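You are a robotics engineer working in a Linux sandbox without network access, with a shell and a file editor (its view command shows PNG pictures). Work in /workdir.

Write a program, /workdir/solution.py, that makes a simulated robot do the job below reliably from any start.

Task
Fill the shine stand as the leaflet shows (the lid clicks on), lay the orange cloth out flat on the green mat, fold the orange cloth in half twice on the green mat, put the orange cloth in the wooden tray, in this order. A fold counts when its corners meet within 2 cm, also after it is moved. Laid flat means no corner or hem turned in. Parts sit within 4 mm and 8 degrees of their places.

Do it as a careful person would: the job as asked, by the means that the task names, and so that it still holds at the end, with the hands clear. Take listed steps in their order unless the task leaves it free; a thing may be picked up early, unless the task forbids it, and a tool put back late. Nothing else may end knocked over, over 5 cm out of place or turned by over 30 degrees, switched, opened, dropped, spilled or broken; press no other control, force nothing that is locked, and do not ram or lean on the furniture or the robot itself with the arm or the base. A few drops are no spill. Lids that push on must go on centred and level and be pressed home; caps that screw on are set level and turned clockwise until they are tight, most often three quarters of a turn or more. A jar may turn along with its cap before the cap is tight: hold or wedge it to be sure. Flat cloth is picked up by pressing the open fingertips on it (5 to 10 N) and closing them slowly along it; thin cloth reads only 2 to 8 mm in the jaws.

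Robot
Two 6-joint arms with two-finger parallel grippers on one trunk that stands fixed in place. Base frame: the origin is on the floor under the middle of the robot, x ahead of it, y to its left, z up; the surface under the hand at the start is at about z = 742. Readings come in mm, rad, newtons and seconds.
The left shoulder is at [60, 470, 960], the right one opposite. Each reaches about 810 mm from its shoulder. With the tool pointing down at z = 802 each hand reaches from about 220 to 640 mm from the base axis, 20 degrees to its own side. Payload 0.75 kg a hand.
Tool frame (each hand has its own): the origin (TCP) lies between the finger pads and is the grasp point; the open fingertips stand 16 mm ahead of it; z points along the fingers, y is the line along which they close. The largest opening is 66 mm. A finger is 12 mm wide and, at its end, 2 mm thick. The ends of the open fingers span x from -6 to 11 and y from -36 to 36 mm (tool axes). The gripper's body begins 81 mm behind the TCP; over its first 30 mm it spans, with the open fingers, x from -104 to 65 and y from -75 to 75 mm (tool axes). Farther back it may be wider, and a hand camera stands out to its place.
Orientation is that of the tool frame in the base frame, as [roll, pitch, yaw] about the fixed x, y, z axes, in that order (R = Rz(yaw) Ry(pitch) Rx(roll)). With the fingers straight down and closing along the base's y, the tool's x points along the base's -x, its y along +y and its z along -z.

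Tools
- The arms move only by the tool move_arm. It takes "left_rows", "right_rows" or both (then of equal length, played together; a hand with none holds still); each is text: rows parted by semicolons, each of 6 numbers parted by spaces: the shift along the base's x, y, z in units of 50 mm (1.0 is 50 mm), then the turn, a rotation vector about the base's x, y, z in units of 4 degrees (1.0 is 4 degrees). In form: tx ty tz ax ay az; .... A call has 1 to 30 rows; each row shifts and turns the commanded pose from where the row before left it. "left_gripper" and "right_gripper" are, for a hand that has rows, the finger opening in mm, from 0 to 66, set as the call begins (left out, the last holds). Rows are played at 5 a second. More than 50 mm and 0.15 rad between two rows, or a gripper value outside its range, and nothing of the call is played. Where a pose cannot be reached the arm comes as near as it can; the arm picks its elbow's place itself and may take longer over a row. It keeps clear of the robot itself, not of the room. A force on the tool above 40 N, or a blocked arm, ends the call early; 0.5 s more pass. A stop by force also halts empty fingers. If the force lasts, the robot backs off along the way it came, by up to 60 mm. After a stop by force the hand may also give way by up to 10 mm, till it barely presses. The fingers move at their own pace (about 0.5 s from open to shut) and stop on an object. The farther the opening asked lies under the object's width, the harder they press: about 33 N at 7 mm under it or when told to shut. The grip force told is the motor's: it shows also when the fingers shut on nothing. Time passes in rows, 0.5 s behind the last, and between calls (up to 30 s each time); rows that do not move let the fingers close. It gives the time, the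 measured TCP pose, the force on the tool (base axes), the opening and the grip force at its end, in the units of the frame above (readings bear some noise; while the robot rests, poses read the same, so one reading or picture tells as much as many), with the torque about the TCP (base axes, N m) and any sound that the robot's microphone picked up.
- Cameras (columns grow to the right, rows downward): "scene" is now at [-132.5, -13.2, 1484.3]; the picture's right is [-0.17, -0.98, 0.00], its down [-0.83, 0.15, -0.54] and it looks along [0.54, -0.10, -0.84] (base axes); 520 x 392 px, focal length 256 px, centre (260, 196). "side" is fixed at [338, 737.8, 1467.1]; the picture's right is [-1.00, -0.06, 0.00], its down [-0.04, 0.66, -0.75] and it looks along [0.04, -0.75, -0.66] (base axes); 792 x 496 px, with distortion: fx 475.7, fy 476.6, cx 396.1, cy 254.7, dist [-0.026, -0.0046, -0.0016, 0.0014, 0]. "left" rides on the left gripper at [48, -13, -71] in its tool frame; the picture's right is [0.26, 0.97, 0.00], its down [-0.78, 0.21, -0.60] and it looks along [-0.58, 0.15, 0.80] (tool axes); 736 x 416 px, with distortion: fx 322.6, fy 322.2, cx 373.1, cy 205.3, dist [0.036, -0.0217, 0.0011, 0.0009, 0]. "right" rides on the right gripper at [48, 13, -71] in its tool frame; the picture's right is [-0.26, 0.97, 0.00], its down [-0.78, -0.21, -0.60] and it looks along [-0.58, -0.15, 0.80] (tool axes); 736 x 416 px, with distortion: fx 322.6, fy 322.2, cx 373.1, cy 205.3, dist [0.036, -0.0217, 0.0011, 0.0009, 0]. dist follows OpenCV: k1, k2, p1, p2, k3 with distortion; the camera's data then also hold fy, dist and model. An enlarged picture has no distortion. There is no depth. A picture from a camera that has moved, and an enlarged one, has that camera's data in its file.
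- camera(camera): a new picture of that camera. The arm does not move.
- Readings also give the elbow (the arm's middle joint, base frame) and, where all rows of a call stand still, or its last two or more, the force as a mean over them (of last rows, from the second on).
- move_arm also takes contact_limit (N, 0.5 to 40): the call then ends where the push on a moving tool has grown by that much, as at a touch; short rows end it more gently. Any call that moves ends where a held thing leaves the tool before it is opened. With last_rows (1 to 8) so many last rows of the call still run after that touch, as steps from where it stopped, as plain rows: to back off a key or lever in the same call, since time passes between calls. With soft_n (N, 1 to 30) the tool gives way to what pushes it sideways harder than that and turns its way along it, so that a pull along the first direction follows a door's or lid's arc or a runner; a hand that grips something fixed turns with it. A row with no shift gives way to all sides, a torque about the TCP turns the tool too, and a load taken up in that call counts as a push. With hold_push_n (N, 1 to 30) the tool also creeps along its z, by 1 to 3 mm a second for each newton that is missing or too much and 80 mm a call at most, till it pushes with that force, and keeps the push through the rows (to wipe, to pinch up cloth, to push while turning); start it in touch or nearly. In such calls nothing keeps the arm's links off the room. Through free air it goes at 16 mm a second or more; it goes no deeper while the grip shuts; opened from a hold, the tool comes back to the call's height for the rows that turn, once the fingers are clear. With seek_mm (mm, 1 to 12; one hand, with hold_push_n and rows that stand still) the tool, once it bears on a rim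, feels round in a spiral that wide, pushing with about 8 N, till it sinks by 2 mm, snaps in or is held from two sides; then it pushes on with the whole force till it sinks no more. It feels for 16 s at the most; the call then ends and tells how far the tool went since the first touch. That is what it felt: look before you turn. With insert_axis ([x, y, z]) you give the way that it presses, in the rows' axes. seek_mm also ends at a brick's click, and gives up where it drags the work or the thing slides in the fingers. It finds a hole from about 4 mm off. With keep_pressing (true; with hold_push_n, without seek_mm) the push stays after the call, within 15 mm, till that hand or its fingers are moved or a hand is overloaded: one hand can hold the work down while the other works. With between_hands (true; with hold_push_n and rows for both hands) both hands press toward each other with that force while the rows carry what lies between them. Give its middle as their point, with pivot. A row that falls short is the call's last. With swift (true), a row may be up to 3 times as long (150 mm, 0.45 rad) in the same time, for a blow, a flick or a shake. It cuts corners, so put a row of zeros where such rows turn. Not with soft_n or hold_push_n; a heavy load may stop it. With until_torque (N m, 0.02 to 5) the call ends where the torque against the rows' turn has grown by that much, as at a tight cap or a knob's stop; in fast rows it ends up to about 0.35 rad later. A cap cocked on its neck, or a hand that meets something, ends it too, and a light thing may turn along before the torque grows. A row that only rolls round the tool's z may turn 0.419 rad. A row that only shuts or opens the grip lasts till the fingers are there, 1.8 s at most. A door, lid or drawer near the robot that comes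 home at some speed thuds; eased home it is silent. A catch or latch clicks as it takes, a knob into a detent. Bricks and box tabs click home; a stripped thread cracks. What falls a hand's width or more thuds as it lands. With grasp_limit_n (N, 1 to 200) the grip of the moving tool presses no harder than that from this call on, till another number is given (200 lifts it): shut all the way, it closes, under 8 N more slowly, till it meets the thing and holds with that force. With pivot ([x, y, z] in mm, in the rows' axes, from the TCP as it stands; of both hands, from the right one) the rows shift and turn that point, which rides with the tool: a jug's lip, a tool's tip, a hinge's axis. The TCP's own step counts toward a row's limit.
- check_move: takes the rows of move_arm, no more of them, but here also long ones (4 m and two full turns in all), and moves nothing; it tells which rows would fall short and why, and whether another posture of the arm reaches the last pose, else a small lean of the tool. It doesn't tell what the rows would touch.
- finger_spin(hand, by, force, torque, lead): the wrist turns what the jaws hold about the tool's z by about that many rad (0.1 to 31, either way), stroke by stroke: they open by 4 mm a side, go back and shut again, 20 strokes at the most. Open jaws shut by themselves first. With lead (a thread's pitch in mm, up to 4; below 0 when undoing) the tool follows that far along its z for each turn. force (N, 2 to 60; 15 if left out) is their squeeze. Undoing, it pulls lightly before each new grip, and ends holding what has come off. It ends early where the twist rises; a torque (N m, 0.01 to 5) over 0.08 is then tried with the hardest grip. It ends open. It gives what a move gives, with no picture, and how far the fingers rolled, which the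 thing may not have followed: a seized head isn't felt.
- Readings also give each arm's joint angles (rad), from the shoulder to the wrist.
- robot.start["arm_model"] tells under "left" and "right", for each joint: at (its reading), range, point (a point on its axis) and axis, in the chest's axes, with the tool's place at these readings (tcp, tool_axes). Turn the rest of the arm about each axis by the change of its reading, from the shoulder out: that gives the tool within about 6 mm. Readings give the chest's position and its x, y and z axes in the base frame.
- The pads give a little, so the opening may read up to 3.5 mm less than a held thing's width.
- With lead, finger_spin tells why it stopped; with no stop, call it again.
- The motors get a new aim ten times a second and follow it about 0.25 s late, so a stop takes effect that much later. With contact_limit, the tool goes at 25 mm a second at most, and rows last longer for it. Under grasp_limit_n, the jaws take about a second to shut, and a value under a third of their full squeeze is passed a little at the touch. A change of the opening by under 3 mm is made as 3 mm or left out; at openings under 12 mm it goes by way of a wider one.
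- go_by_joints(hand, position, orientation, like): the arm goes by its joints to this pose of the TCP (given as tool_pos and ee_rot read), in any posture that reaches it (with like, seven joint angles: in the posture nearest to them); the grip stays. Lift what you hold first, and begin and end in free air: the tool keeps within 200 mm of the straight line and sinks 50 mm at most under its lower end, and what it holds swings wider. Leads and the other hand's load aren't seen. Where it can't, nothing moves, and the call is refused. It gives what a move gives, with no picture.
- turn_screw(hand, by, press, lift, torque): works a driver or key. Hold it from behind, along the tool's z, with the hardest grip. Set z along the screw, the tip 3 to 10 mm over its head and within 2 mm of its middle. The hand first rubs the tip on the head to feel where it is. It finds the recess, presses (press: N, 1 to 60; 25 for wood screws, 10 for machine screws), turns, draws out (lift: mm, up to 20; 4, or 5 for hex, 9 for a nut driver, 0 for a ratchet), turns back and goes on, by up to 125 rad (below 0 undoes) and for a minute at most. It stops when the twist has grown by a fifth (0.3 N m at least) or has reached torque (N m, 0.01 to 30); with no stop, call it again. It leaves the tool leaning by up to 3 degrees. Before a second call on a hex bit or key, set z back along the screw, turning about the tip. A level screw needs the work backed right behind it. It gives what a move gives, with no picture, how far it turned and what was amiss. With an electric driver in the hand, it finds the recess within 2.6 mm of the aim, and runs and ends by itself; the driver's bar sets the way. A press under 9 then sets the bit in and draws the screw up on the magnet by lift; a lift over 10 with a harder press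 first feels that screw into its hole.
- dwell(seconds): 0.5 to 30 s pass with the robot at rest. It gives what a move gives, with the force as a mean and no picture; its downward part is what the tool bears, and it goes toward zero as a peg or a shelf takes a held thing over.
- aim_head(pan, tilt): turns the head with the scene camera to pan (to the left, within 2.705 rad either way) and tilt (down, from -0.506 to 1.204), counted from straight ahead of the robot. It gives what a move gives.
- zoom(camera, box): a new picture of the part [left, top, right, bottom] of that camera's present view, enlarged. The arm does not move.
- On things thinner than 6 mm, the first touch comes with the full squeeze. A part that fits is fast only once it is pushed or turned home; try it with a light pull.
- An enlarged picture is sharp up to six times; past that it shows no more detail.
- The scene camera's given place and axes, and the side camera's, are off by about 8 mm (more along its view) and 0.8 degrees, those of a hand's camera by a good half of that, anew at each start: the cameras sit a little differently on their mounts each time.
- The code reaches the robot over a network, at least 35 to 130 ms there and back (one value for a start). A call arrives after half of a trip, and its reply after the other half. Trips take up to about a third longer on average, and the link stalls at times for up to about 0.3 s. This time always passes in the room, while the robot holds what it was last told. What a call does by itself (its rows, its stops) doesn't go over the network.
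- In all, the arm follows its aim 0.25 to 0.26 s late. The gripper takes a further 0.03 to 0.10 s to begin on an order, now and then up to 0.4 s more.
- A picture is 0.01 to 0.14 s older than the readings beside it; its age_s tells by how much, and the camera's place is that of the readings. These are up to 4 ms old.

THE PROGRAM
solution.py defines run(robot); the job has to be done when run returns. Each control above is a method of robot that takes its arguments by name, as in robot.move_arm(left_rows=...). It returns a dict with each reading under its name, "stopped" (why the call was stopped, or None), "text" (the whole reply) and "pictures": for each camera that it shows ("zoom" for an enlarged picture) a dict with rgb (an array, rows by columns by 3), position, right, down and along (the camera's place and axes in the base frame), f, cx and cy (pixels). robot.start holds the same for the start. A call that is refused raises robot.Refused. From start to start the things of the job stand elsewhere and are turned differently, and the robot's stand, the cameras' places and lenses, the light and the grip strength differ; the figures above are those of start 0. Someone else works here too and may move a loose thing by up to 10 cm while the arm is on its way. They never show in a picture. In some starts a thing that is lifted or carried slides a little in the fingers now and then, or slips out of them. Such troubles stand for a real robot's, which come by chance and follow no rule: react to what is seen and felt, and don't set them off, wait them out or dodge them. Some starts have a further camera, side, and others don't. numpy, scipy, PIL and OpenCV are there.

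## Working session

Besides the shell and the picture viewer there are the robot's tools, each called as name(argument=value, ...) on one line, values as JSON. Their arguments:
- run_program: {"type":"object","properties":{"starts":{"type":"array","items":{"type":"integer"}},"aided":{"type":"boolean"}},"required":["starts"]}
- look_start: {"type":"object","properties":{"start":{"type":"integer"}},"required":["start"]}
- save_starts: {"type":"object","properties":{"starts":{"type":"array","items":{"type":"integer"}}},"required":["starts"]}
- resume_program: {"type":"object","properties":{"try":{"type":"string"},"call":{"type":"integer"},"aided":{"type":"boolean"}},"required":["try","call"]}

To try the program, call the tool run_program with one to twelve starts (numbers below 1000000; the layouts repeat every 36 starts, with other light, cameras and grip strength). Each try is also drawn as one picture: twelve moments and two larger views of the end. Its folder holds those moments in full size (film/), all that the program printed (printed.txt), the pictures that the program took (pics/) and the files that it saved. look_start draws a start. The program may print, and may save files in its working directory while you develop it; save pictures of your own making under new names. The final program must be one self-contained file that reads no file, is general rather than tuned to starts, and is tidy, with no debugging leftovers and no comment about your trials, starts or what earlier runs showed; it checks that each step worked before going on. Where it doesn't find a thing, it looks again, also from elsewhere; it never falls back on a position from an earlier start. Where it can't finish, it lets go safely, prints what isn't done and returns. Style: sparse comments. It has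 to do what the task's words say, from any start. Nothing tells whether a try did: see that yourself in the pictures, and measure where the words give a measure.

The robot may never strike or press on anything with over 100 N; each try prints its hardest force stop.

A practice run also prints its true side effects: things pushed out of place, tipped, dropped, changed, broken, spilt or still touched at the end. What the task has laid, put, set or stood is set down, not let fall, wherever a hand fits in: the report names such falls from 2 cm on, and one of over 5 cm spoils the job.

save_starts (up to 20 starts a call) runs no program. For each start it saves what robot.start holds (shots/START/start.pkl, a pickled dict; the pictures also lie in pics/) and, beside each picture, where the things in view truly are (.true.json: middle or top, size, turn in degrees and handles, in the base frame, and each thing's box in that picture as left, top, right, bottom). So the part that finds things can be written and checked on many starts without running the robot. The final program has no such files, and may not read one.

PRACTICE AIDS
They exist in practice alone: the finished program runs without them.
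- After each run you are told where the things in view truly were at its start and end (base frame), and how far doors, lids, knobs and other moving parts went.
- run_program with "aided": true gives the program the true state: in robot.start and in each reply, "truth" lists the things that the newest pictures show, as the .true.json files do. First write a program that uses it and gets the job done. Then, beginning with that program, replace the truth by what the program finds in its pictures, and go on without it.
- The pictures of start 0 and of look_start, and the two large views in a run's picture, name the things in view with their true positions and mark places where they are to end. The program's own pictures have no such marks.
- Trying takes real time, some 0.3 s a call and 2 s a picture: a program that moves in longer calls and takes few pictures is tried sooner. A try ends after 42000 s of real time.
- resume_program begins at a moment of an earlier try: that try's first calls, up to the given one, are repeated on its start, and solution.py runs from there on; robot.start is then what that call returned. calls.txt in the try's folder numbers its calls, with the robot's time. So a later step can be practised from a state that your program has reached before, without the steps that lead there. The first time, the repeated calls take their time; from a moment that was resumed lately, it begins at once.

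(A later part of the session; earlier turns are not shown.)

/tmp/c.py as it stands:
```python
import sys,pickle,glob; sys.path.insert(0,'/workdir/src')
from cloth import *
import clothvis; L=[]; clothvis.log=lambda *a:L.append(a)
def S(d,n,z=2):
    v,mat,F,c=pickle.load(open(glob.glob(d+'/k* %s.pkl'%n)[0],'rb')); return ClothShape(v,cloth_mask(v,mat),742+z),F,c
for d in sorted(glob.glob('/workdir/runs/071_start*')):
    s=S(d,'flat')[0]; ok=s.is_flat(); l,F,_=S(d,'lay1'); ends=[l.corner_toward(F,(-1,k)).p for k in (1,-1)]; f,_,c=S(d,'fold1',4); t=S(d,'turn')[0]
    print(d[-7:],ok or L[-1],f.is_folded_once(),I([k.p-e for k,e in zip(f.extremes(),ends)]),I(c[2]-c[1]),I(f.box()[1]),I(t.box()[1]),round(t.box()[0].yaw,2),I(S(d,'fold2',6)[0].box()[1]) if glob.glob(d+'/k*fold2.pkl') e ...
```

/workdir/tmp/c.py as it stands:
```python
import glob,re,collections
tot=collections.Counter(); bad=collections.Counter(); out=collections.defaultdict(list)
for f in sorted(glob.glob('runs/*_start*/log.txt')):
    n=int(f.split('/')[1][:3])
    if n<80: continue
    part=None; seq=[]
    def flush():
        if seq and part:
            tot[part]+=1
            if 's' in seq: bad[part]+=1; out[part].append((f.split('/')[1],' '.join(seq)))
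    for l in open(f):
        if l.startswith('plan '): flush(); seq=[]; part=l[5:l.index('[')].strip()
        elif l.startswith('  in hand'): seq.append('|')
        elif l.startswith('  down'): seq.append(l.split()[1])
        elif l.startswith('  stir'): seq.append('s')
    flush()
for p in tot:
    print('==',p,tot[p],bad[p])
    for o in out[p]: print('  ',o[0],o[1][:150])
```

run_program(starts=[660,696,732,464,500,536,476,512,452,457,488,493], aided=true)

```text
start 660: the program ran to its end; ended at 476 s after 325 calls; force stops 0; side effects: none; picture: runs/102_start660/film.png
truly, at the start (base frame, mm): small wax tin middle [349.0, 92.0, 754.0], turned -71.0 degrees; white lotion bottle middle [372.0, 274.0, 775.0], turned 178.0 degrees; red shine brush middle [445.0, 120.0, 755.0], turned -109.0 degrees; dauber middle [455.0, 230.0, 797.0], turned -90.0 degrees; blue tin lid middle [451.0, 293.0, 745.0], turned 69.0 degrees; orange cloth middle [505.0, -187.0, 753.0], its own corners [[593.0, -87.0, 744.0], [657.0, -232.0, 743.0], [455.0, -328.0, 743.0], [330.0, -96.0, 743.0]], 52% lying open; green mat top [545.0, -200.0, 742.0], turned -90.0 degrees; wooden tray top [515.0, -550.0, 745.0], turned -90.0 degrees; steel shank middle [405.0, 350.0, 762.0], turned 0.0 degrees; cork filler middle [510.0, 350.0, 762.0], turned 0.0 degrees; pale heel lift middle [405.0, 441.0, 763.0], turned -90.0 degrees
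truly, at the end (base frame, mm): white lotion bottle middle [545.0, 81.0, 783.0], turned 133.0 degrees; red shine brush middle [606.0, 149.0, 763.0], turned 90.0 degrees; dauber middle [606.0, 59.0, 801.0], turned -75.0 degrees; blue tin lid middle [545.0, 176.0, 774.0], turned 143.0 degrees; orange cloth middle [513.0, -541.0, 750.0], its own corners [[605.0, -469.0, 750.0], [591.0, -470.0, 746.0], [597.0, -471.0, 747.0], [597.0, -470.0, 748.0]], 26% lying open; green mat top [545.0, -200.0, 742.0], turned -90.0 degrees; wooden tray top [515.0, -550.0, 745.0], turned -90.0 degrees; pale heel lift middle [405.0, 441.0, 763.0], turned -90.0 degrees; dark heel lift middle [405.0, 536.0, 763.0], turned -90.0 degrees; steel shank middle [405.0, 350.0, 762.0], turned 0.0 degrees; dark heel lift middle [510.0, 441.0, 763.0], turned -90.0 degrees; pale heel lift middle [510.0, 536.0, 763.0], turned -90.0 degrees; cork filler middle [510.0, 350.0, 762.0], turned 0.0 degrees; wooden tray middle [515.0, -550.0, 753.0], turned -90.0 degrees; steel toe plate middle [616.0, 438.0, 761.0], turned -90.0 degrees; ribbed top piece middle [615.0, 536.0, 763.0], turned -90.0 degrees
The job is done.

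start 696: the program ran to its end; ended at 215 s after 141 calls; force stops 0; side effects: sh bottle on the floor; picture: runs/102_start696/film.png
truly, at the start (base frame, mm): small wax tin middle [349.0, 92.0, 754.0], turned -71.0 degrees; white lotion bottle middle [372.0, 274.0, 775.0], turned 178.0 degrees; red shine brush middle [445.0, 120.0, 755.0], turned -109.0 degrees; dauber middle [455.0, 230.0, 797.0], turned -90.0 degrees; blue tin lid middle [451.0, 293.0, 745.0], turned 69.0 degrees; orange cloth middle [505.0, -187.0, 753.0], its own corners [[593.0, -87.0, 744.0], [657.0, -232.0, 743.0], [455.0, -328.0, 743.0], [330.0, -95.0, 743.0]], 52% lying open; green mat top [545.0, -200.0, 742.0], turned -90.0 degrees; wooden tray top [515.0, -550.0, 745.0], turned -90.0 degrees; steel shank middle [405.0, 350.0, 762.0], turned 0.0 degrees
truly, at the end (base frame, mm): small wax tin middle [545.0, 176.0, 762.0], turned -55.0 degrees; white lotion bottle middle [-122.0, 517.0, 16.0], turned 85.0 degrees; red shine brush middle [605.0, 151.0, 763.0], turned 90.0 degrees; dauber middle [455.0, 230.0, 797.0], turned -90.0 degrees; blue tin lid middle [545.0, 176.0, 774.0], turned 144.0 degrees; orange cloth middle [505.0, -187.0, 753.0], its own corners [[593.0, -87.0, 744.0], [657.0, -232.0, 743.0], [455.0, -328.0, 743.0], [330.0, -95.0, 743.0]], 52% lying open; green mat top [545.0, -200.0, 742.0], turned -90.0 degrees; wooden tray top [515.0, -550.0, 745.0], turned -90.0 degrees; pale heel lift middle [405.0, 441.0, 763.0], turned -90.0 degrees; dark heel lift middle [405.0, 536.0, 763.0], turned -90.0 degrees; steel shank middle [405.0, 350.0, 762.0], turned 0.0 degrees; dark heel lift middle [510.0, 441.0, 763.0], turned -90.0 degrees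; pale heel lift middle [510.0, 536.0, 763.0], turned -90.0 degrees; cork filler middle [510.0, 350.0, 762.0], turned 0.0 degrees; wooden tray middle [515.0, -550.0, 753.0], turned -90.0 degrees; steel toe plate middle [616.0, 439.0, 761.0], turned -90.0 degrees
Stopped: the bottle was not found. Not done: fill the shine stand; lay the cloth flat and fold it twice; put the cloth in the tray.

start 732: the program ran to its end; ended at 502 s after 340 calls; force stops 0; side effects: none; picture: runs/102_start732/film.png
truly, at the start (base frame, mm): small wax tin middle [349.0, 92.0, 754.0], turned -71.0 degrees; white lotion bottle middle [372.0, 274.0, 775.0], turned 178.0 degrees; red shine brush middle [445.0, 120.0, 755.0], turned -109.0 degrees; dauber middle [455.0, 230.0, 797.0], turned -90.0 degrees; blue tin lid middle [451.0, 293.0, 745.0], turned 69.0 degrees; orange cloth middle [505.0, -187.0, 753.0], its own corners [[593.0, -87.0, 744.0], [657.0, -232.0, 743.0], [455.0, -328.0, 743.0], [330.0, -95.0, 743.0]], 52% lying open; green mat top [545.0, -200.0, 742.0], turned -90.0 degrees; wooden tray top [515.0, -550.0, 745.0], turned -90.0 degrees; steel shank middle [405.0, 350.0, 762.0], turned 0.0 degrees
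truly, at the end (base frame, mm): small wax tin middle [545.0, 175.0, 762.0], turned -54.0 degrees; white lotion bottle middle [545.0, 81.0, 783.0], turned 133.0 degrees; red shine brush middle [606.0, 150.0, 763.0], turned 90.0 degrees; dauber middle [606.0, 59.0, 801.0], turned -75.0 degrees; blue tin lid middle [545.0, 175.0, 774.0], turned 144.0 degrees; orange cloth middle [511.0, -543.0, 750.0], its own corners [[603.0, -467.0, 751.0], [591.0, -474.0, 746.0], [595.0, -476.0, 746.0], [592.0, -469.0, 749.0]], 25% lying open; green mat top [545.0, -200.0, 742.0], turned -90.0 degrees; wooden tray top [515.0, -550.0, 745.0], turned -90.0 degrees; pale heel lift middle [405.0, 441.0, 763.0], turned -90.0 degrees; dark heel lift middle [405.0, 536.0, 763.0], turned -90.0 degrees; steel shank middle [405.0, 350.0, 762.0], turned 0.0 degrees; dark heel lift middle [510.0, 441.0, 763.0], turned -90.0 degrees; pale heel lift middle [510.0, 536.0, 763.0], turned -90.0 degrees; wooden tray middle [515.0, -550.0, 753.0], turned -90.0 degrees; cork filler middle [510.0, 350.0, 762.0], turned 0.0 degrees; steel toe plate middle [616.0, 439.0, 761.0], turned -90.0 degrees
The job is done.

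start 464: the program ran to its end; ended at 594 s after 400 calls; force stops 0; side effects: none; picture: runs/102_start464/film.png
truly, at the start (base frame, mm): small wax tin middle [475.0, 125.0, 754.0], turned 47.0 degrees; white lotion bottle middle [363.0, 171.0, 775.0], turned 76.0 degrees; red shine brush middle [460.0, 213.0, 755.0], turned 163.0 degrees; dauber middle [505.0, 280.0, 797.0], turned -90.0 degrees; blue tin lid middle [611.0, 325.0, 745.0], turned -119.0 degrees; orange cloth middle [557.0, -133.0, 753.0], its own corners [[646.0, -33.0, 744.0], [709.0, -178.0, 743.0], [503.0, -273.0, 743.0], [382.0, -41.0, 743.0]], 52% lying open; green mat top [595.0, -150.0, 742.0], turned -90.0 degrees; wooden tray top [565.0, -500.0, 745.0], turned -90.0 degrees; dark heel lift middle [455.0, 586.0, 763.0], turned -90.0 degrees; pale heel lift middle [455.0, 491.0, 763.0], turned -90.0 degrees; pale heel lift middle [560.0, 586.0, 763.0], turned -90.0 degrees; dark heel lift middle [560.0, 491.0, 763.0], turned -90.0 degrees; steel shank middle [455.0, 400.0, 762.0], turned 0.0 degrees; ribbed top piece middle [665.0, 586.0, 763.0], turned -90.0 degrees; leather midsole middle [590.0, 975.0, 762.0], turned 0.0 degrees; cork filler middle [560.0, 400.0, 762.0], turned 0.0 degrees
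truly, at the end (base frame, mm): small wax tin middle [594.0, 226.0, 762.0], turned 107.0 degrees; white lotion bottle middle [595.0, 131.0, 783.0], turned 91.0 degrees; red shine brush middle [656.0, 201.0, 768.0], turned 89.0 degrees; dauber middle [656.0, 110.0, 801.0], turned 0.0 degrees; blue tin lid middle [594.0, 226.0, 774.0], turned -89.0 degrees; orange cloth middle [560.0, -490.0, 750.0], its own corners [[646.0, -414.0, 753.0], [644.0, -420.0, 746.0], [646.0, -421.0, 747.0], [637.0, -419.0, 751.0]], 26% lying open; green mat top [595.0, -150.0, 742.0], turned -90.0 degrees; wooden tray top [565.0, -500.0, 745.0], turned -90.0 degrees; pale heel lift middle [455.0, 491.0, 763.0], turned -90.0 degrees; steel shank middle [455.0, 400.0, 762.0], turned 0.0 degrees; dark heel lift middle [455.0, 586.0, 763.0], turned -90.0 degrees; dark heel lift middle [560.0, 491.0, 763.0], turned -90.0 degrees; cork filler middle [560.0, 400.0, 762.0], turned 0.0 degrees; pale heel lift middle [560.0, 586.0, 763.0], turned -90.0 degrees; wooden tray middle [565.0, -500.0, 753.0], turned -90.0 degrees
Trying again: only the very hem was caught
Laying the cloth out again: the cloth does not lie flat
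The job is done.

start 500: the program ran to its end; ended at 487 s after 330 calls; force stops 0; side effects: none; picture: runs/102_start500/film.png
truly, at the start (base frame, mm): small wax tin middle [475.0, 125.0, 754.0], turned 47.0 degrees; white lotion bottle middle [363.0, 171.0, 775.0], turned 76.0 degrees; red shine brush middle [460.0, 213.0, 755.0], turned 163.0 degrees; dauber middle [505.0, 280.0, 797.0], turned -90.0 degrees; blue tin lid middle [611.0, 325.0, 745.0], turned -119.0 degrees; orange cloth middle [557.0, -133.0, 753.0], its own corners [[646.0, -33.0, 744.0], [709.0, -178.0, 743.0], [503.0, -273.0, 743.0], [382.0, -41.0, 743.0]], 52% lying open; green mat top [595.0, -150.0, 742.0], turned -90.0 degrees; wooden tray top [565.0, -500.0, 745.0], turned -90.0 degrees; steel shank middle [455.0, 400.0, 762.0], turned 0.0 degrees
truly, at the end (base frame, mm): small wax tin middle [594.0, 226.0, 762.0], turned 105.0 degrees; white lotion bottle middle [596.0, 129.0, 783.0], turned 90.0 degrees; red shine brush middle [656.0, 200.0, 763.0], turned 90.0 degrees; dauber middle [656.0, 109.0, 801.0], turned -1.0 degrees; blue tin lid middle [594.0, 226.0, 774.0], turned -74.0 degrees; orange cloth middle [562.0, -490.0, 750.0], its own corners [[653.0, -416.0, 752.0], [641.0, -420.0, 746.0], [648.0, -419.0, 747.0], [640.0, -421.0, 749.0]], 26% lying open; green mat top [595.0, -150.0, 742.0], turned -90.0 degrees; wooden tray top [565.0, -500.0, 745.0], turned -90.0 degrees; pale heel lift middle [455.0, 491.0, 763.0], turned -90.0 degrees; steel shank middle [455.0, 400.0, 762.0], turned 0.0 degrees; dark heel lift middle [455.0, 586.0, 763.0], turned -90.0 degrees; dark heel lift middle [560.0, 491.0, 763.0], turned -90.0 degrees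; cork filler middle [560.0, 400.0, 762.0], turned 0.0 degrees; wooden tray middle [565.0, -500.0, 753.0], turned -90.0 degrees; pale heel lift middle [560.0, 586.0, 763.0], turned -90.0 degrees
The job is done.

start 536: the program ran to its end; ended at 477 s after 328 calls; force stops 0; side effects: none; picture: runs/102_start536/film.png
truly, at the start (base frame, mm): small wax tin middle [475.0, 125.0, 754.0], turned 47.0 degrees; white lotion bottle middle [363.0, 171.0, 775.0], turned 76.0 degrees; red shine brush middle [460.0, 213.0, 755.0], turned 163.0 degrees; dauber middle [505.0, 280.0, 797.0], turned -90.0 degrees; blue tin lid middle [611.0, 325.0, 745.0], turned -119.0 degrees; orange cloth middle [557.0, -133.0, 753.0], its own corners [[646.0, -34.0, 744.0], [709.0, -179.0, 743.0], [503.0, -273.0, 743.0], [382.0, -41.0, 743.0]], 52% lying open; green mat top [595.0, -150.0, 742.0], turned -90.0 degrees; wooden tray top [565.0, -500.0, 745.0], turned -90.0 degrees; dark heel lift middle [455.0, 586.0, 763.0], turned -90.0 degrees; pale heel lift middle [455.0, 491.0, 763.0], turned -90.0 degrees; pale heel lift middle [560.0, 586.0, 763.0], turned -90.0 degrees; dark heel lift middle [560.0, 491.0, 763.0], turned -90.0 degrees; steel shank middle [455.0, 400.0, 762.0], turned 0.0 degrees; ribbed top piece middle [665.0, 586.0, 763.0], turned -90.0 degrees; leather midsole middle [590.0, 975.0, 762.0], turned 0.0 degrees; cork filler middle [560.0, 400.0, 762.0], turned 0.0 degrees
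truly, at the end (base frame, mm): small wax tin middle [595.0, 226.0, 762.0], turned 111.0 degrees; white lotion bottle middle [595.0, 131.0, 783.0], turned 87.0 degrees; red shine brush middle [656.0, 201.0, 763.0], turned 89.0 degrees; dauber middle [655.0, 110.0, 801.0], turned -1.0 degrees; blue tin lid middle [595.0, 226.0, 774.0], turned -87.0 degrees; orange cloth middle [559.0, -496.0, 751.0], its own corners [[648.0, -423.0, 746.0], [631.0, -425.0, 746.0], [644.0, -428.0, 746.0], [644.0, -437.0, 750.0]], 24% lying open; green mat top [595.0, -150.0, 742.0], turned -90.0 degrees; wooden tray top [565.0, -500.0, 745.0], turned -90.0 degrees; pale heel lift middle [455.0, 491.0, 763.0], turned -90.0 degrees; steel shank middle [455.0, 400.0, 762.0], turned 0.0 degrees; dark heel lift middle [455.0, 586.0, 763.0], turned -90.0 degrees; dark heel lift middle [560.0, 491.0, 763.0], turned -90.0 degrees; cork filler middle [560.0, 400.0, 762.0], turned 0.0 degrees; wooden tray middle [565.0, -500.0, 753.0], turned -90.0 degrees; pale heel lift middle [560.0, 586.0, 763.0], turned -90.0 degrees
The job is done.

start 476: the program ran to its end; ended at 490 s after 326 calls; force stops 0; side effects: none; picture: runs/102_start476/film.png
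truly, at the start (base frame, mm): small wax tin middle [295.0, 96.0, 754.0], turned 152.0 degrees; white lotion bottle middle [288.0, 283.0, 775.0], turned -95.0 degrees; red shine brush middle [386.0, 135.0, 755.0], turned 112.0 degrees; dauber middle [405.0, 230.0, 797.0], turned -90.0 degrees; blue tin lid middle [295.0, 211.0, 745.0], turned -87.0 degrees; orange cloth middle [543.0, -166.0, 753.0], its own corners [[643.0, -80.0, 744.0], [688.0, -232.0, 743.0], [471.0, -297.0, 743.0], [381.0, -54.0, 743.0]], 52% lying open; green mat top [495.0, -200.0, 742.0], turned -90.0 degrees; wooden tray top [465.0, -550.0, 745.0], turned -90.0 degrees; steel shank middle [355.0, 350.0, 762.0], turned 0.0 degrees; cork filler middle [460.0, 350.0, 762.0], turned 0.0 degrees; pale heel lift middle [355.0, 441.0, 763.0], turned -90.0 degrees
truly, at the end (base frame, mm): small wax tin middle [495.0, 176.0, 762.0], turned -174.0 degrees; white lotion bottle middle [496.0, 79.0, 783.0], turned -124.0 degrees; red shine brush middle [556.0, 151.0, 763.0], turned 90.0 degrees; dauber middle [556.0, 59.0, 801.0], turned -106.0 degrees; blue tin lid middle [495.0, 176.0, 774.0], turned -176.0 degrees; orange cloth middle [456.0, -540.0, 750.0], its own corners [[550.0, -473.0, 751.0], [537.0, -472.0, 746.0], [546.0, -476.0, 746.0], [537.0, -475.0, 750.0]], 26% lying open; green mat top [495.0, -200.0, 742.0], turned -90.0 degrees; wooden tray top [465.0, -550.0, 745.0], turned -90.0 degrees; pale heel lift middle [355.0, 441.0, 763.0], turned -90.0 degrees; dark heel lift middle [355.0, 536.0, 763.0], turned -90.0 degrees; steel shank middle [355.0, 350.0, 762.0], turned 0.0 degrees; dark heel lift middle [460.0, 441.0, 763.0], turned -90.0 degrees; pale heel lift middle [460.0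, 536.0, 763.0], turned -90.0 degrees; cork filler middle [460.0, 350.0, 762.0], turned 0.0 degrees; wooden tray middle [465.0, -550.0, 753.0], turned -90.0 degrees; steel toe plate middle [566.0, 438.0, 761.0], turned -90.0 degrees
The job is done.

start 512: the program ran to its end; ended at 494 s after 332 calls; force stops 0; side effects: none; picture: runs/102_start512/film.png
truly, at the start (base frame, mm): small wax tin middle [295.0, 96.0, 754.0], turned 152.0 degrees; white lotion bottle middle [288.0, 283.0, 775.0], turned -95.0 degrees; red shine brush middle [386.0, 135.0, 755.0], turned 112.0 degrees; dauber middle [405.0, 230.0, 797.0], turned -90.0 degrees; blue tin lid middle [295.0, 210.0, 745.0], turned -87.0 degrees; orange cloth middle [543.0, -167.0, 753.0], its own corners [[643.0, -81.0, 744.0], [688.0, -232.0, 743.0], [471.0, -297.0, 743.0], [381.0, -54.0, 743.0]], 52% lying open; green mat top [495.0, -200.0, 742.0], turned -90.0 degrees; wooden tray top [465.0, -550.0, 745.0], turned -90.0 degrees; steel shank middle [355.0, 350.0, 762.0], turned 0.0 degrees; cork filler middle [460.0, 350.0, 762.0], turned 0.0 degrees; pale heel lift middle [355.0, 441.0, 763.0], turned -90.0 degrees
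truly, at the end (base frame, mm): small wax tin middle [495.0, 176.0, 762.0], turned -177.0 degrees; white lotion bottle middle [495.0, 81.0, 783.0], turned -124.0 degrees; red shine brush middle [556.0, 150.0, 763.0], turned 90.0 degrees; dauber middle [555.0, 59.0, 801.0], turned -106.0 degrees; blue tin lid middle [495.0, 176.0, 774.0], turned -177.0 degrees; orange cloth middle [458.0, -544.0, 750.0], its own corners [[548.0, -468.0, 751.0], [536.0, -474.0, 746.0], [542.0, -475.0, 747.0], [539.0, -476.0, 749.0]], 25% lying open; green mat top [495.0, -200.0, 742.0], turned -90.0 degrees; wooden tray top [465.0, -550.0, 745.0], turned -90.0 degrees; pale heel lift middle [355.0, 441.0, 763.0], turned -90.0 degrees; dark heel lift middle [355.0, 536.0, 763.0], turned -90.0 degrees; steel shank middle [355.0, 350.0, 762.0], turned 0.0 degrees; dark heel lift middle [460.0, 441.0, 763.0], turned -90.0 degrees; pale heel lift middle [460.0, 536.0, 763.0], turned -90.0 degrees; cork filler middle [460.0, 350.0, 762.0], turned 0.0 degrees; wooden tray middle [465.0, -550.0, 753.0], turned -90.0 degrees; steel toe plate middle [566.0, 438.0, 761.0], turned -90.0 degrees
The job is done.

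start 452: the program ran to its end; ended at 481 s after 334 calls; force stops 0; side effects: none; picture: runs/102_start452/film.png
truly, at the start (base frame, mm): small wax tin middle [304.0, 150.0, 754.0], turned -66.0 degrees; white lotion bottle middle [517.0, 357.0, 775.0], turned -117.0 degrees; red shine brush middle [428.0, 188.0, 755.0], turned 83.0 degrees; dauber middle [405.0, 330.0, 797.0], turned -90.0 degrees; blue tin lid middle [327.0, 355.0, 745.0], turned 105.0 degrees; orange cloth middle [508.0, -118.0, 753.0], its own corners [[602.0, -26.0, 744.0], [654.0, -175.0, 743.0], [446.0, -254.0, 743.0], [343.0, -8.0, 743.0]], 53% lying open; green mat top [495.0, -100.0, 742.0], turned -90.0 degrees; wooden tray top [465.0, -450.0, 745.0], turned -90.0 degrees; steel shank middle [355.0, 450.0, 762.0], turned 0.0 degrees; cork filler middle [460.0, 450.0, 762.0], turned 0.0 degrees; pale heel lift middle [355.0, 541.0, 763.0], turned -90.0 degrees
truly, at the end (base frame, mm): small wax tin middle [495.0, 276.0, 762.0], turned -67.0 degrees; white lotion bottle middle [496.0, 179.0, 783.0], turned -129.0 degrees; red shine brush middle [557.0, 250.0, 763.0], turned 90.0 degrees; dauber middle [556.0, 158.0, 801.0], turned -91.0 degrees; blue tin lid middle [495.0, 276.0, 774.0], turned -134.0 degrees; orange cloth middle [465.0, -440.0, 750.0], its own corners [[553.0, -365.0, 750.0], [548.0, -370.0, 746.0], [550.0, -371.0, 747.0], [547.0, -372.0, 749.0]], 26% lying open; green mat top [495.0, -100.0, 742.0], turned -90.0 degrees; wooden tray top [465.0, -450.0, 745.0], turned -90.0 degrees; steel shank middle [355.0, 450.0, 762.0], turned 0.0 degrees; pale heel lift middle [355.0, 541.0, 763.0], turned -90.0 degrees; cork filler middle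 [460.0, 450.0, 762.0], turned 0.0 degrees; dark heel lift middle [355.0, 636.0, 763.0], turned -90.0 degrees; dark heel lift middle [460.0, 541.0, 763.0], turned -90.0 degrees; wooden tray middle [465.0, -450.0, 753.0], turned -90.0 degrees; pale heel lift middle [460.0, 636.0, 763.0], turned -90.0 degrees; steel toe plate middle [566.0, 538.0, 761.0], turned -90.0 degrees
The job is done.

start 457: the program ran to its end; ended at 522 s after 364 calls; force stops 0; side effects: none; picture: runs/102_start457/film.png
truly, at the start (base frame, mm): small wax tin middle [346.0, 109.0, 754.0], turned 102.0 degrees; white lotion bottle middle [346.0, 324.0, 775.0], turned -108.0 degrees; red shine brush middle [435.0, 107.0, 756.0], turned -115.0 degrees; dauber middle [455.0, 280.0, 797.0], turned -90.0 degrees; blue tin lid middle [374.0, 229.0, 745.0], turned 83.0 degrees; orange cloth middle [559.0, -182.0, 752.0], its own corners [[654.0, -90.0, 743.0], [704.0, -241.0, 743.0], [505.0, -317.0, 743.0], [396.0, -73.0, 743.0]], 53% lying open; green mat top [545.0, -150.0, 742.0], turned -90.0 degrees; wooden tray top [515.0, -500.0, 745.0], turned -90.0 degrees; steel shank middle [405.0, 400.0, 762.0], turned 0.0 degrees; cork filler middle [510.0, 400.0, 762.0], turned 0.0 degrees; pale heel lift middle [405.0, 491.0, 763.0], turned -90.0 degrees
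truly, at the end (base frame, mm): small wax tin middle [545.0, 226.0, 762.0], turned 130.0 degrees; white lotion bottle middle [545.0, 131.0, 783.0], turned -93.0 degrees; red shine brush middle [607.0, 199.0, 763.0], turned -90.0 degrees; dauber middle [606.0, 108.0, 801.0], turned -95.0 degrees; blue tin lid middle [545.0, 226.0, 774.0], turned 68.0 degrees; orange cloth middle [512.0, -492.0, 750.0], its own corners [[603.0, -420.0, 754.0], [598.0, -424.0, 746.0], [600.0, -425.0, 747.0], [590.0, -422.0, 750.0]], 25% lying open; green mat top [545.0, -150.0, 742.0], turned -90.0 degrees; wooden tray top [515.0, -500.0, 745.0], turned -90.0 degrees; pale heel lift middle [405.0, 491.0, 763.0], turned -90.0 degrees; steel shank middle [405.0, 400.0, 762.0], turned 0.0 degrees; dark heel lift middle [405.0, 586.0, 763.0], turned -90.0 degrees; dark heel lift middle [510.0, 491.0, 763.0], turned -90.0 degrees; cork filler middle [510.0, 400.0, 762.0], turned 0.0 degrees; wooden tray middle [515.0, -500.0, 753.0], turned -90.0 degrees; pale heel lift middle [510.0, 586.0, 763.0], turned -90.0 degrees; steel toe plate middle [616.0, 488.0, 761.0], turned -90.0 degrees
The job is done.

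start 488: the program ran to its end; ended at 477 s after 330 calls; force stops 0; side effects: none; picture: runs/102_start488/film.png
truly, at the start (base frame, mm): small wax tin middle [304.0, 150.0, 754.0], turned -66.0 degrees; white lotion bottle middle [517.0, 357.0, 775.0], turned -117.0 degrees; red shine brush middle [428.0, 188.0, 755.0], turned 83.0 degrees; dauber middle [405.0, 330.0, 797.0], turned -90.0 degrees; blue tin lid middle [327.0, 354.0, 745.0], turned 105.0 degrees; orange cloth middle [508.0, -118.0, 753.0], its own corners [[602.0, -26.0, 744.0], [654.0, -175.0, 743.0], [445.0, -255.0, 743.0], [343.0, -8.0, 743.0]], 53% lying open; green mat top [495.0, -100.0, 742.0], turned -90.0 degrees; wooden tray top [465.0, -450.0, 745.0], turned -90.0 degrees
truly, at the end (base frame, mm): small wax tin middle [495.0, 275.0, 762.0], turned -66.0 degrees; white lotion bottle middle [495.0, 181.0, 783.0], turned -133.0 degrees; red shine brush middle [555.0, 250.0, 763.0], turned 90.0 degrees; dauber middle [556.0, 159.0, 801.0], turned -91.0 degrees; blue tin lid middle [495.0, 275.0, 774.0], turned -134.0 degrees; orange cloth middle [462.0, -442.0, 750.0], its own corners [[550.0, -367.0, 754.0], [547.0, -373.0, 746.0], [550.0, -373.0, 747.0], [539.0, -373.0, 751.0]], 25% lying open; green mat top [495.0, -100.0, 742.0], turned -90.0 degrees; wooden tray top [465.0, -450.0, 745.0], turned -90.0 degrees; steel shank middle [355.0, 450.0, 762.0], turned 0.0 degrees; pale heel lift middle [355.0, 541.0, 763.0], turned -90.0 degrees; dark heel lift middle [355.0, 636.0, 763.0], turned -90.0 degrees; cork filler middle [460.0, 450.0, 762.0], turned 0.0 degrees; dark heel lift middle [460.0, 541.0, 763.0], turned -90.0 degrees; wooden tray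 middle [465.0, -450.0, 753.0], turned -90.0 degrees; pale heel lift middle [460.0, 636.0, 763.0], turned -90.0 degrees; steel toe plate middle [566.0, 538.0, 761.0], turned -90.0 degrees
The job is done.

start 493: the program ran to its end; ended at 547 s after 366 calls; force stops 0; side effects: none; picture: runs/102_start493/film.png
truly, at the start (base frame, mm): small wax tin middle [346.0, 109.0, 754.0], turned 102.0 degrees; white lotion bottle middle [346.0, 324.0, 775.0], turned -108.0 degrees; red shine brush middle [435.0, 107.0, 756.0], turned -115.0 degrees; dauber middle [455.0, 280.0, 797.0], turned -90.0 degrees; blue tin lid middle [374.0, 229.0, 745.0], turned 83.0 degrees; orange cloth middle [559.0, -182.0, 752.0], its own corners [[654.0, -90.0, 743.0], [704.0, -241.0, 743.0], [505.0, -317.0, 743.0], [396.0, -73.0, 743.0]], 53% lying open; green mat top [545.0, -150.0, 742.0], turned -90.0 degrees; wooden tray top [515.0, -500.0, 745.0], turned -90.0 degrees; steel shank middle [405.0, 400.0, 762.0], turned 0.0 degrees; cork filler middle [510.0, 400.0, 762.0], turned 0.0 degrees; pale heel lift middle [405.0, 491.0, 763.0], turned -90.0 degrees
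truly, at the end (base frame, mm): small wax tin middle [545.0, 226.0, 762.0], turned 131.0 degrees; white lotion bottle middle [545.0, 131.0, 783.0], turned -123.0 degrees; red shine brush middle [606.0, 199.0, 763.0], turned -90.0 degrees; dauber middle [607.0, 109.0, 801.0], turned -94.0 degrees; blue tin lid middle [545.0, 226.0, 774.0], turned 68.0 degrees; orange cloth middle [509.0, -494.0, 751.0], its own corners [[601.0, -430.0, 752.0], [579.0, -422.0, 746.0], [598.0, -426.0, 746.0], [595.0, -431.0, 749.0]], 25% lying open; green mat top [545.0, -150.0, 742.0], turned -90.0 degrees; wooden tray top [515.0, -500.0, 745.0], turned -90.0 degrees; pale heel lift middle [405.0, 491.0, 763.0], turned -90.0 degrees; steel shank middle [405.0, 400.0, 762.0], turned 0.0 degrees; dark heel lift middle [405.0, 586.0, 763.0], turned -90.0 degrees; dark heel lift middle [510.0, 491.0, 763.0], turned -90.0 degrees; wooden tray middle [515.0, -500.0, 753.0], turned -90.0 degrees; cork filler middle [510.0, 400.0, 762.0], turned 0.0 degrees; pale heel lift middle [510.0, 586.0, 763.0], turned -90.0 degrees; steel toe plate middle [616.0, 488.0, 761.0], turned -90.0 degrees
The job is done.
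```

```bash
cd /workdir; sed -i 's/if n<80: continue/if n<int(__import__("sys").argv[1]): continue/' tmp/c.py; python3 tmp/c.py 102; for d in runs/102_start*; do echo $d $(grep -E "^gaps|RESULT (f1|f2|pat|face|stow)|SAY|TROUBLE|STOPPED|TURNED|state filled" $d/log.txt | sed 's/RESULT//; s/state filled at call/filled/; s/xy [0-9]* 3d//; s/ \[\[.*//' | cut -c1-60); done
```

```text
== wax tin 12 4
   102_start457 | 7.6 s -0.9
   102_start488 | 9.9 s 4.0 0.1
   102_start512 | 8.9 s 1.5
   102_start536 | 9.7 s 0.7
== tin lid 12 5
   102_start452 | 7.3 s 2.1
   102_start457 | 5.9 s 4.2 s 1.5
   102_start464 | 6.6 s 1.1
   102_start493 | 5.7 s 2.1
   102_start512 | 5.5 s 1.3
== brush 12 5
   102_start452 | 10.3 s 0.6
   102_start457 | 7.5 s -1.1
   102_start464 | 9.2 s 4.9 4.8
   102_start493 | 9.3 s 0.7
   102_start732 | 9.2 s 1.8
== bottle 11 0
== dauber 11 3
   102_start457 | 28.2 s 27.9 s 27.5 s 27.1 s 26.5 | 28.5 s 28.1 s 27.8 s 27.8 s 26.9 | 27.4 23.2 18.3 -0.8
   102_start476 | 27.6 s -0.4
   102_start493 | 29.2 s 28.8 s 28.4 s 27.8 s 27.4 | 29.1 s 28.5 s 28.4 s 27.8 s 27.1 | 27.4 23.8 19.5 -0.7
runs/102_start452 filled 157 gaps 1 f1 13 f2 17 pat 15 face 15 stow 9
runs/102_start457 filled 190 gaps 1 f1 10 f2 13 pat 13 face 13 stow 14
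runs/102_start464 filled 156 SAY fold_once only the very hem was caught SAY fold_once the cloth does not lie flat gaps 1 f1 9 f2 17 pat 11 face 13 stow 10
runs/102_start476 filled 156 gaps 1 f1 9 f2 11 pat 12 face 12 stow 14
runs/102_start488 filled 159 gaps 1 f1 10 f2 19 pat 14 face 14 stow 13
runs/102_start493 filled 187 gaps 1 f1 15 f2 18 pat 20 face 20 stow 24
runs/102_start500 filled 158 gaps 1 f1 11 f2 16 pat 11 face 12 stow 14
runs/102_start512 filled 156 gaps 1 f1 9 f2 15 pat 12 face 12 stow 14
runs/102_start536 filled 151 gaps 1 f1 10 f2 17 pat 16 face 18 stow 18
runs/102_start660 filled 153 gaps 1 f1 9 f2 12 pat 12 face 11 stow 15
runs/102_start696 TROUBLE the bottle was not found
runs/102_start732 filled 160 gaps 1 f1 8 f2 17 pat 16 face 15 stow 15
```

```bash
cd /workdir; ls; ls src dev | head -80; wc -l src/*.py; ls runs | tail -15
```

```text
cache
dev
pics
runs
shots
solution.py
src
start0
tmp
dev:
__pycache__
a1.py
a2.py
a3.py
a4.py
a5.py
a6.py
a7.py
a8.py
a9.py
ab.py
ab2.py
ab3.py
ab4.py
ab5.py
ab6.py
ab7.py
build.py
carve.py
chk.py
cloth_064.py
cloth_066.py
cloth_069.py
cloth_070.py
cloth_071.py
cloth_072.py
cloth_073.py
cloth_074.py
cloth_076.py
cloth_077.py
cloth_078.py
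cloth_079.py
cloth_085.py
cloth_101.py
cloth_d2.py
cloth_flip.py
cloth_m2.py
cloth_pre_tidy.py
clothvis_076.py
colors.py
core_076.py
data.py
daub.py
dauber_fit.py
dry.py
ed.py
edge3d.py
f1b.py
f1c.py
f1check.py
fill019.py
fill024.py
fill_101.py
flatfeat.py
full.py
full_cloth.py
gain.py
gain2.py
grid.py
judge097.py
kin.py
lib0.py
light.py
lint.py
logs.sh
loss.py
mont.py
offcal.py
oldexp
pair_old.py
pat.py
rake.py
reach1.py
reach2.py
rep.py
res_stow.py
show.sh
solution_075.py
solution_098.py
   228 src/calib.py
    56 src/clear.py
   567 src/cloth.py
   203 src/clothvis.py
   530 src/core.py
   147 src/devlib.py
   351 src/fill.py
    36 src/main.py
    44 src/pair.py
   190 src/things.py
  2352 total
101_start552
101_start588
101_start624
102_start452
102_start457
102_start464
102_start476
102_start488
102_start493
102_start500
102_start512
102_start536
102_start660
102_start696
102_start732
```

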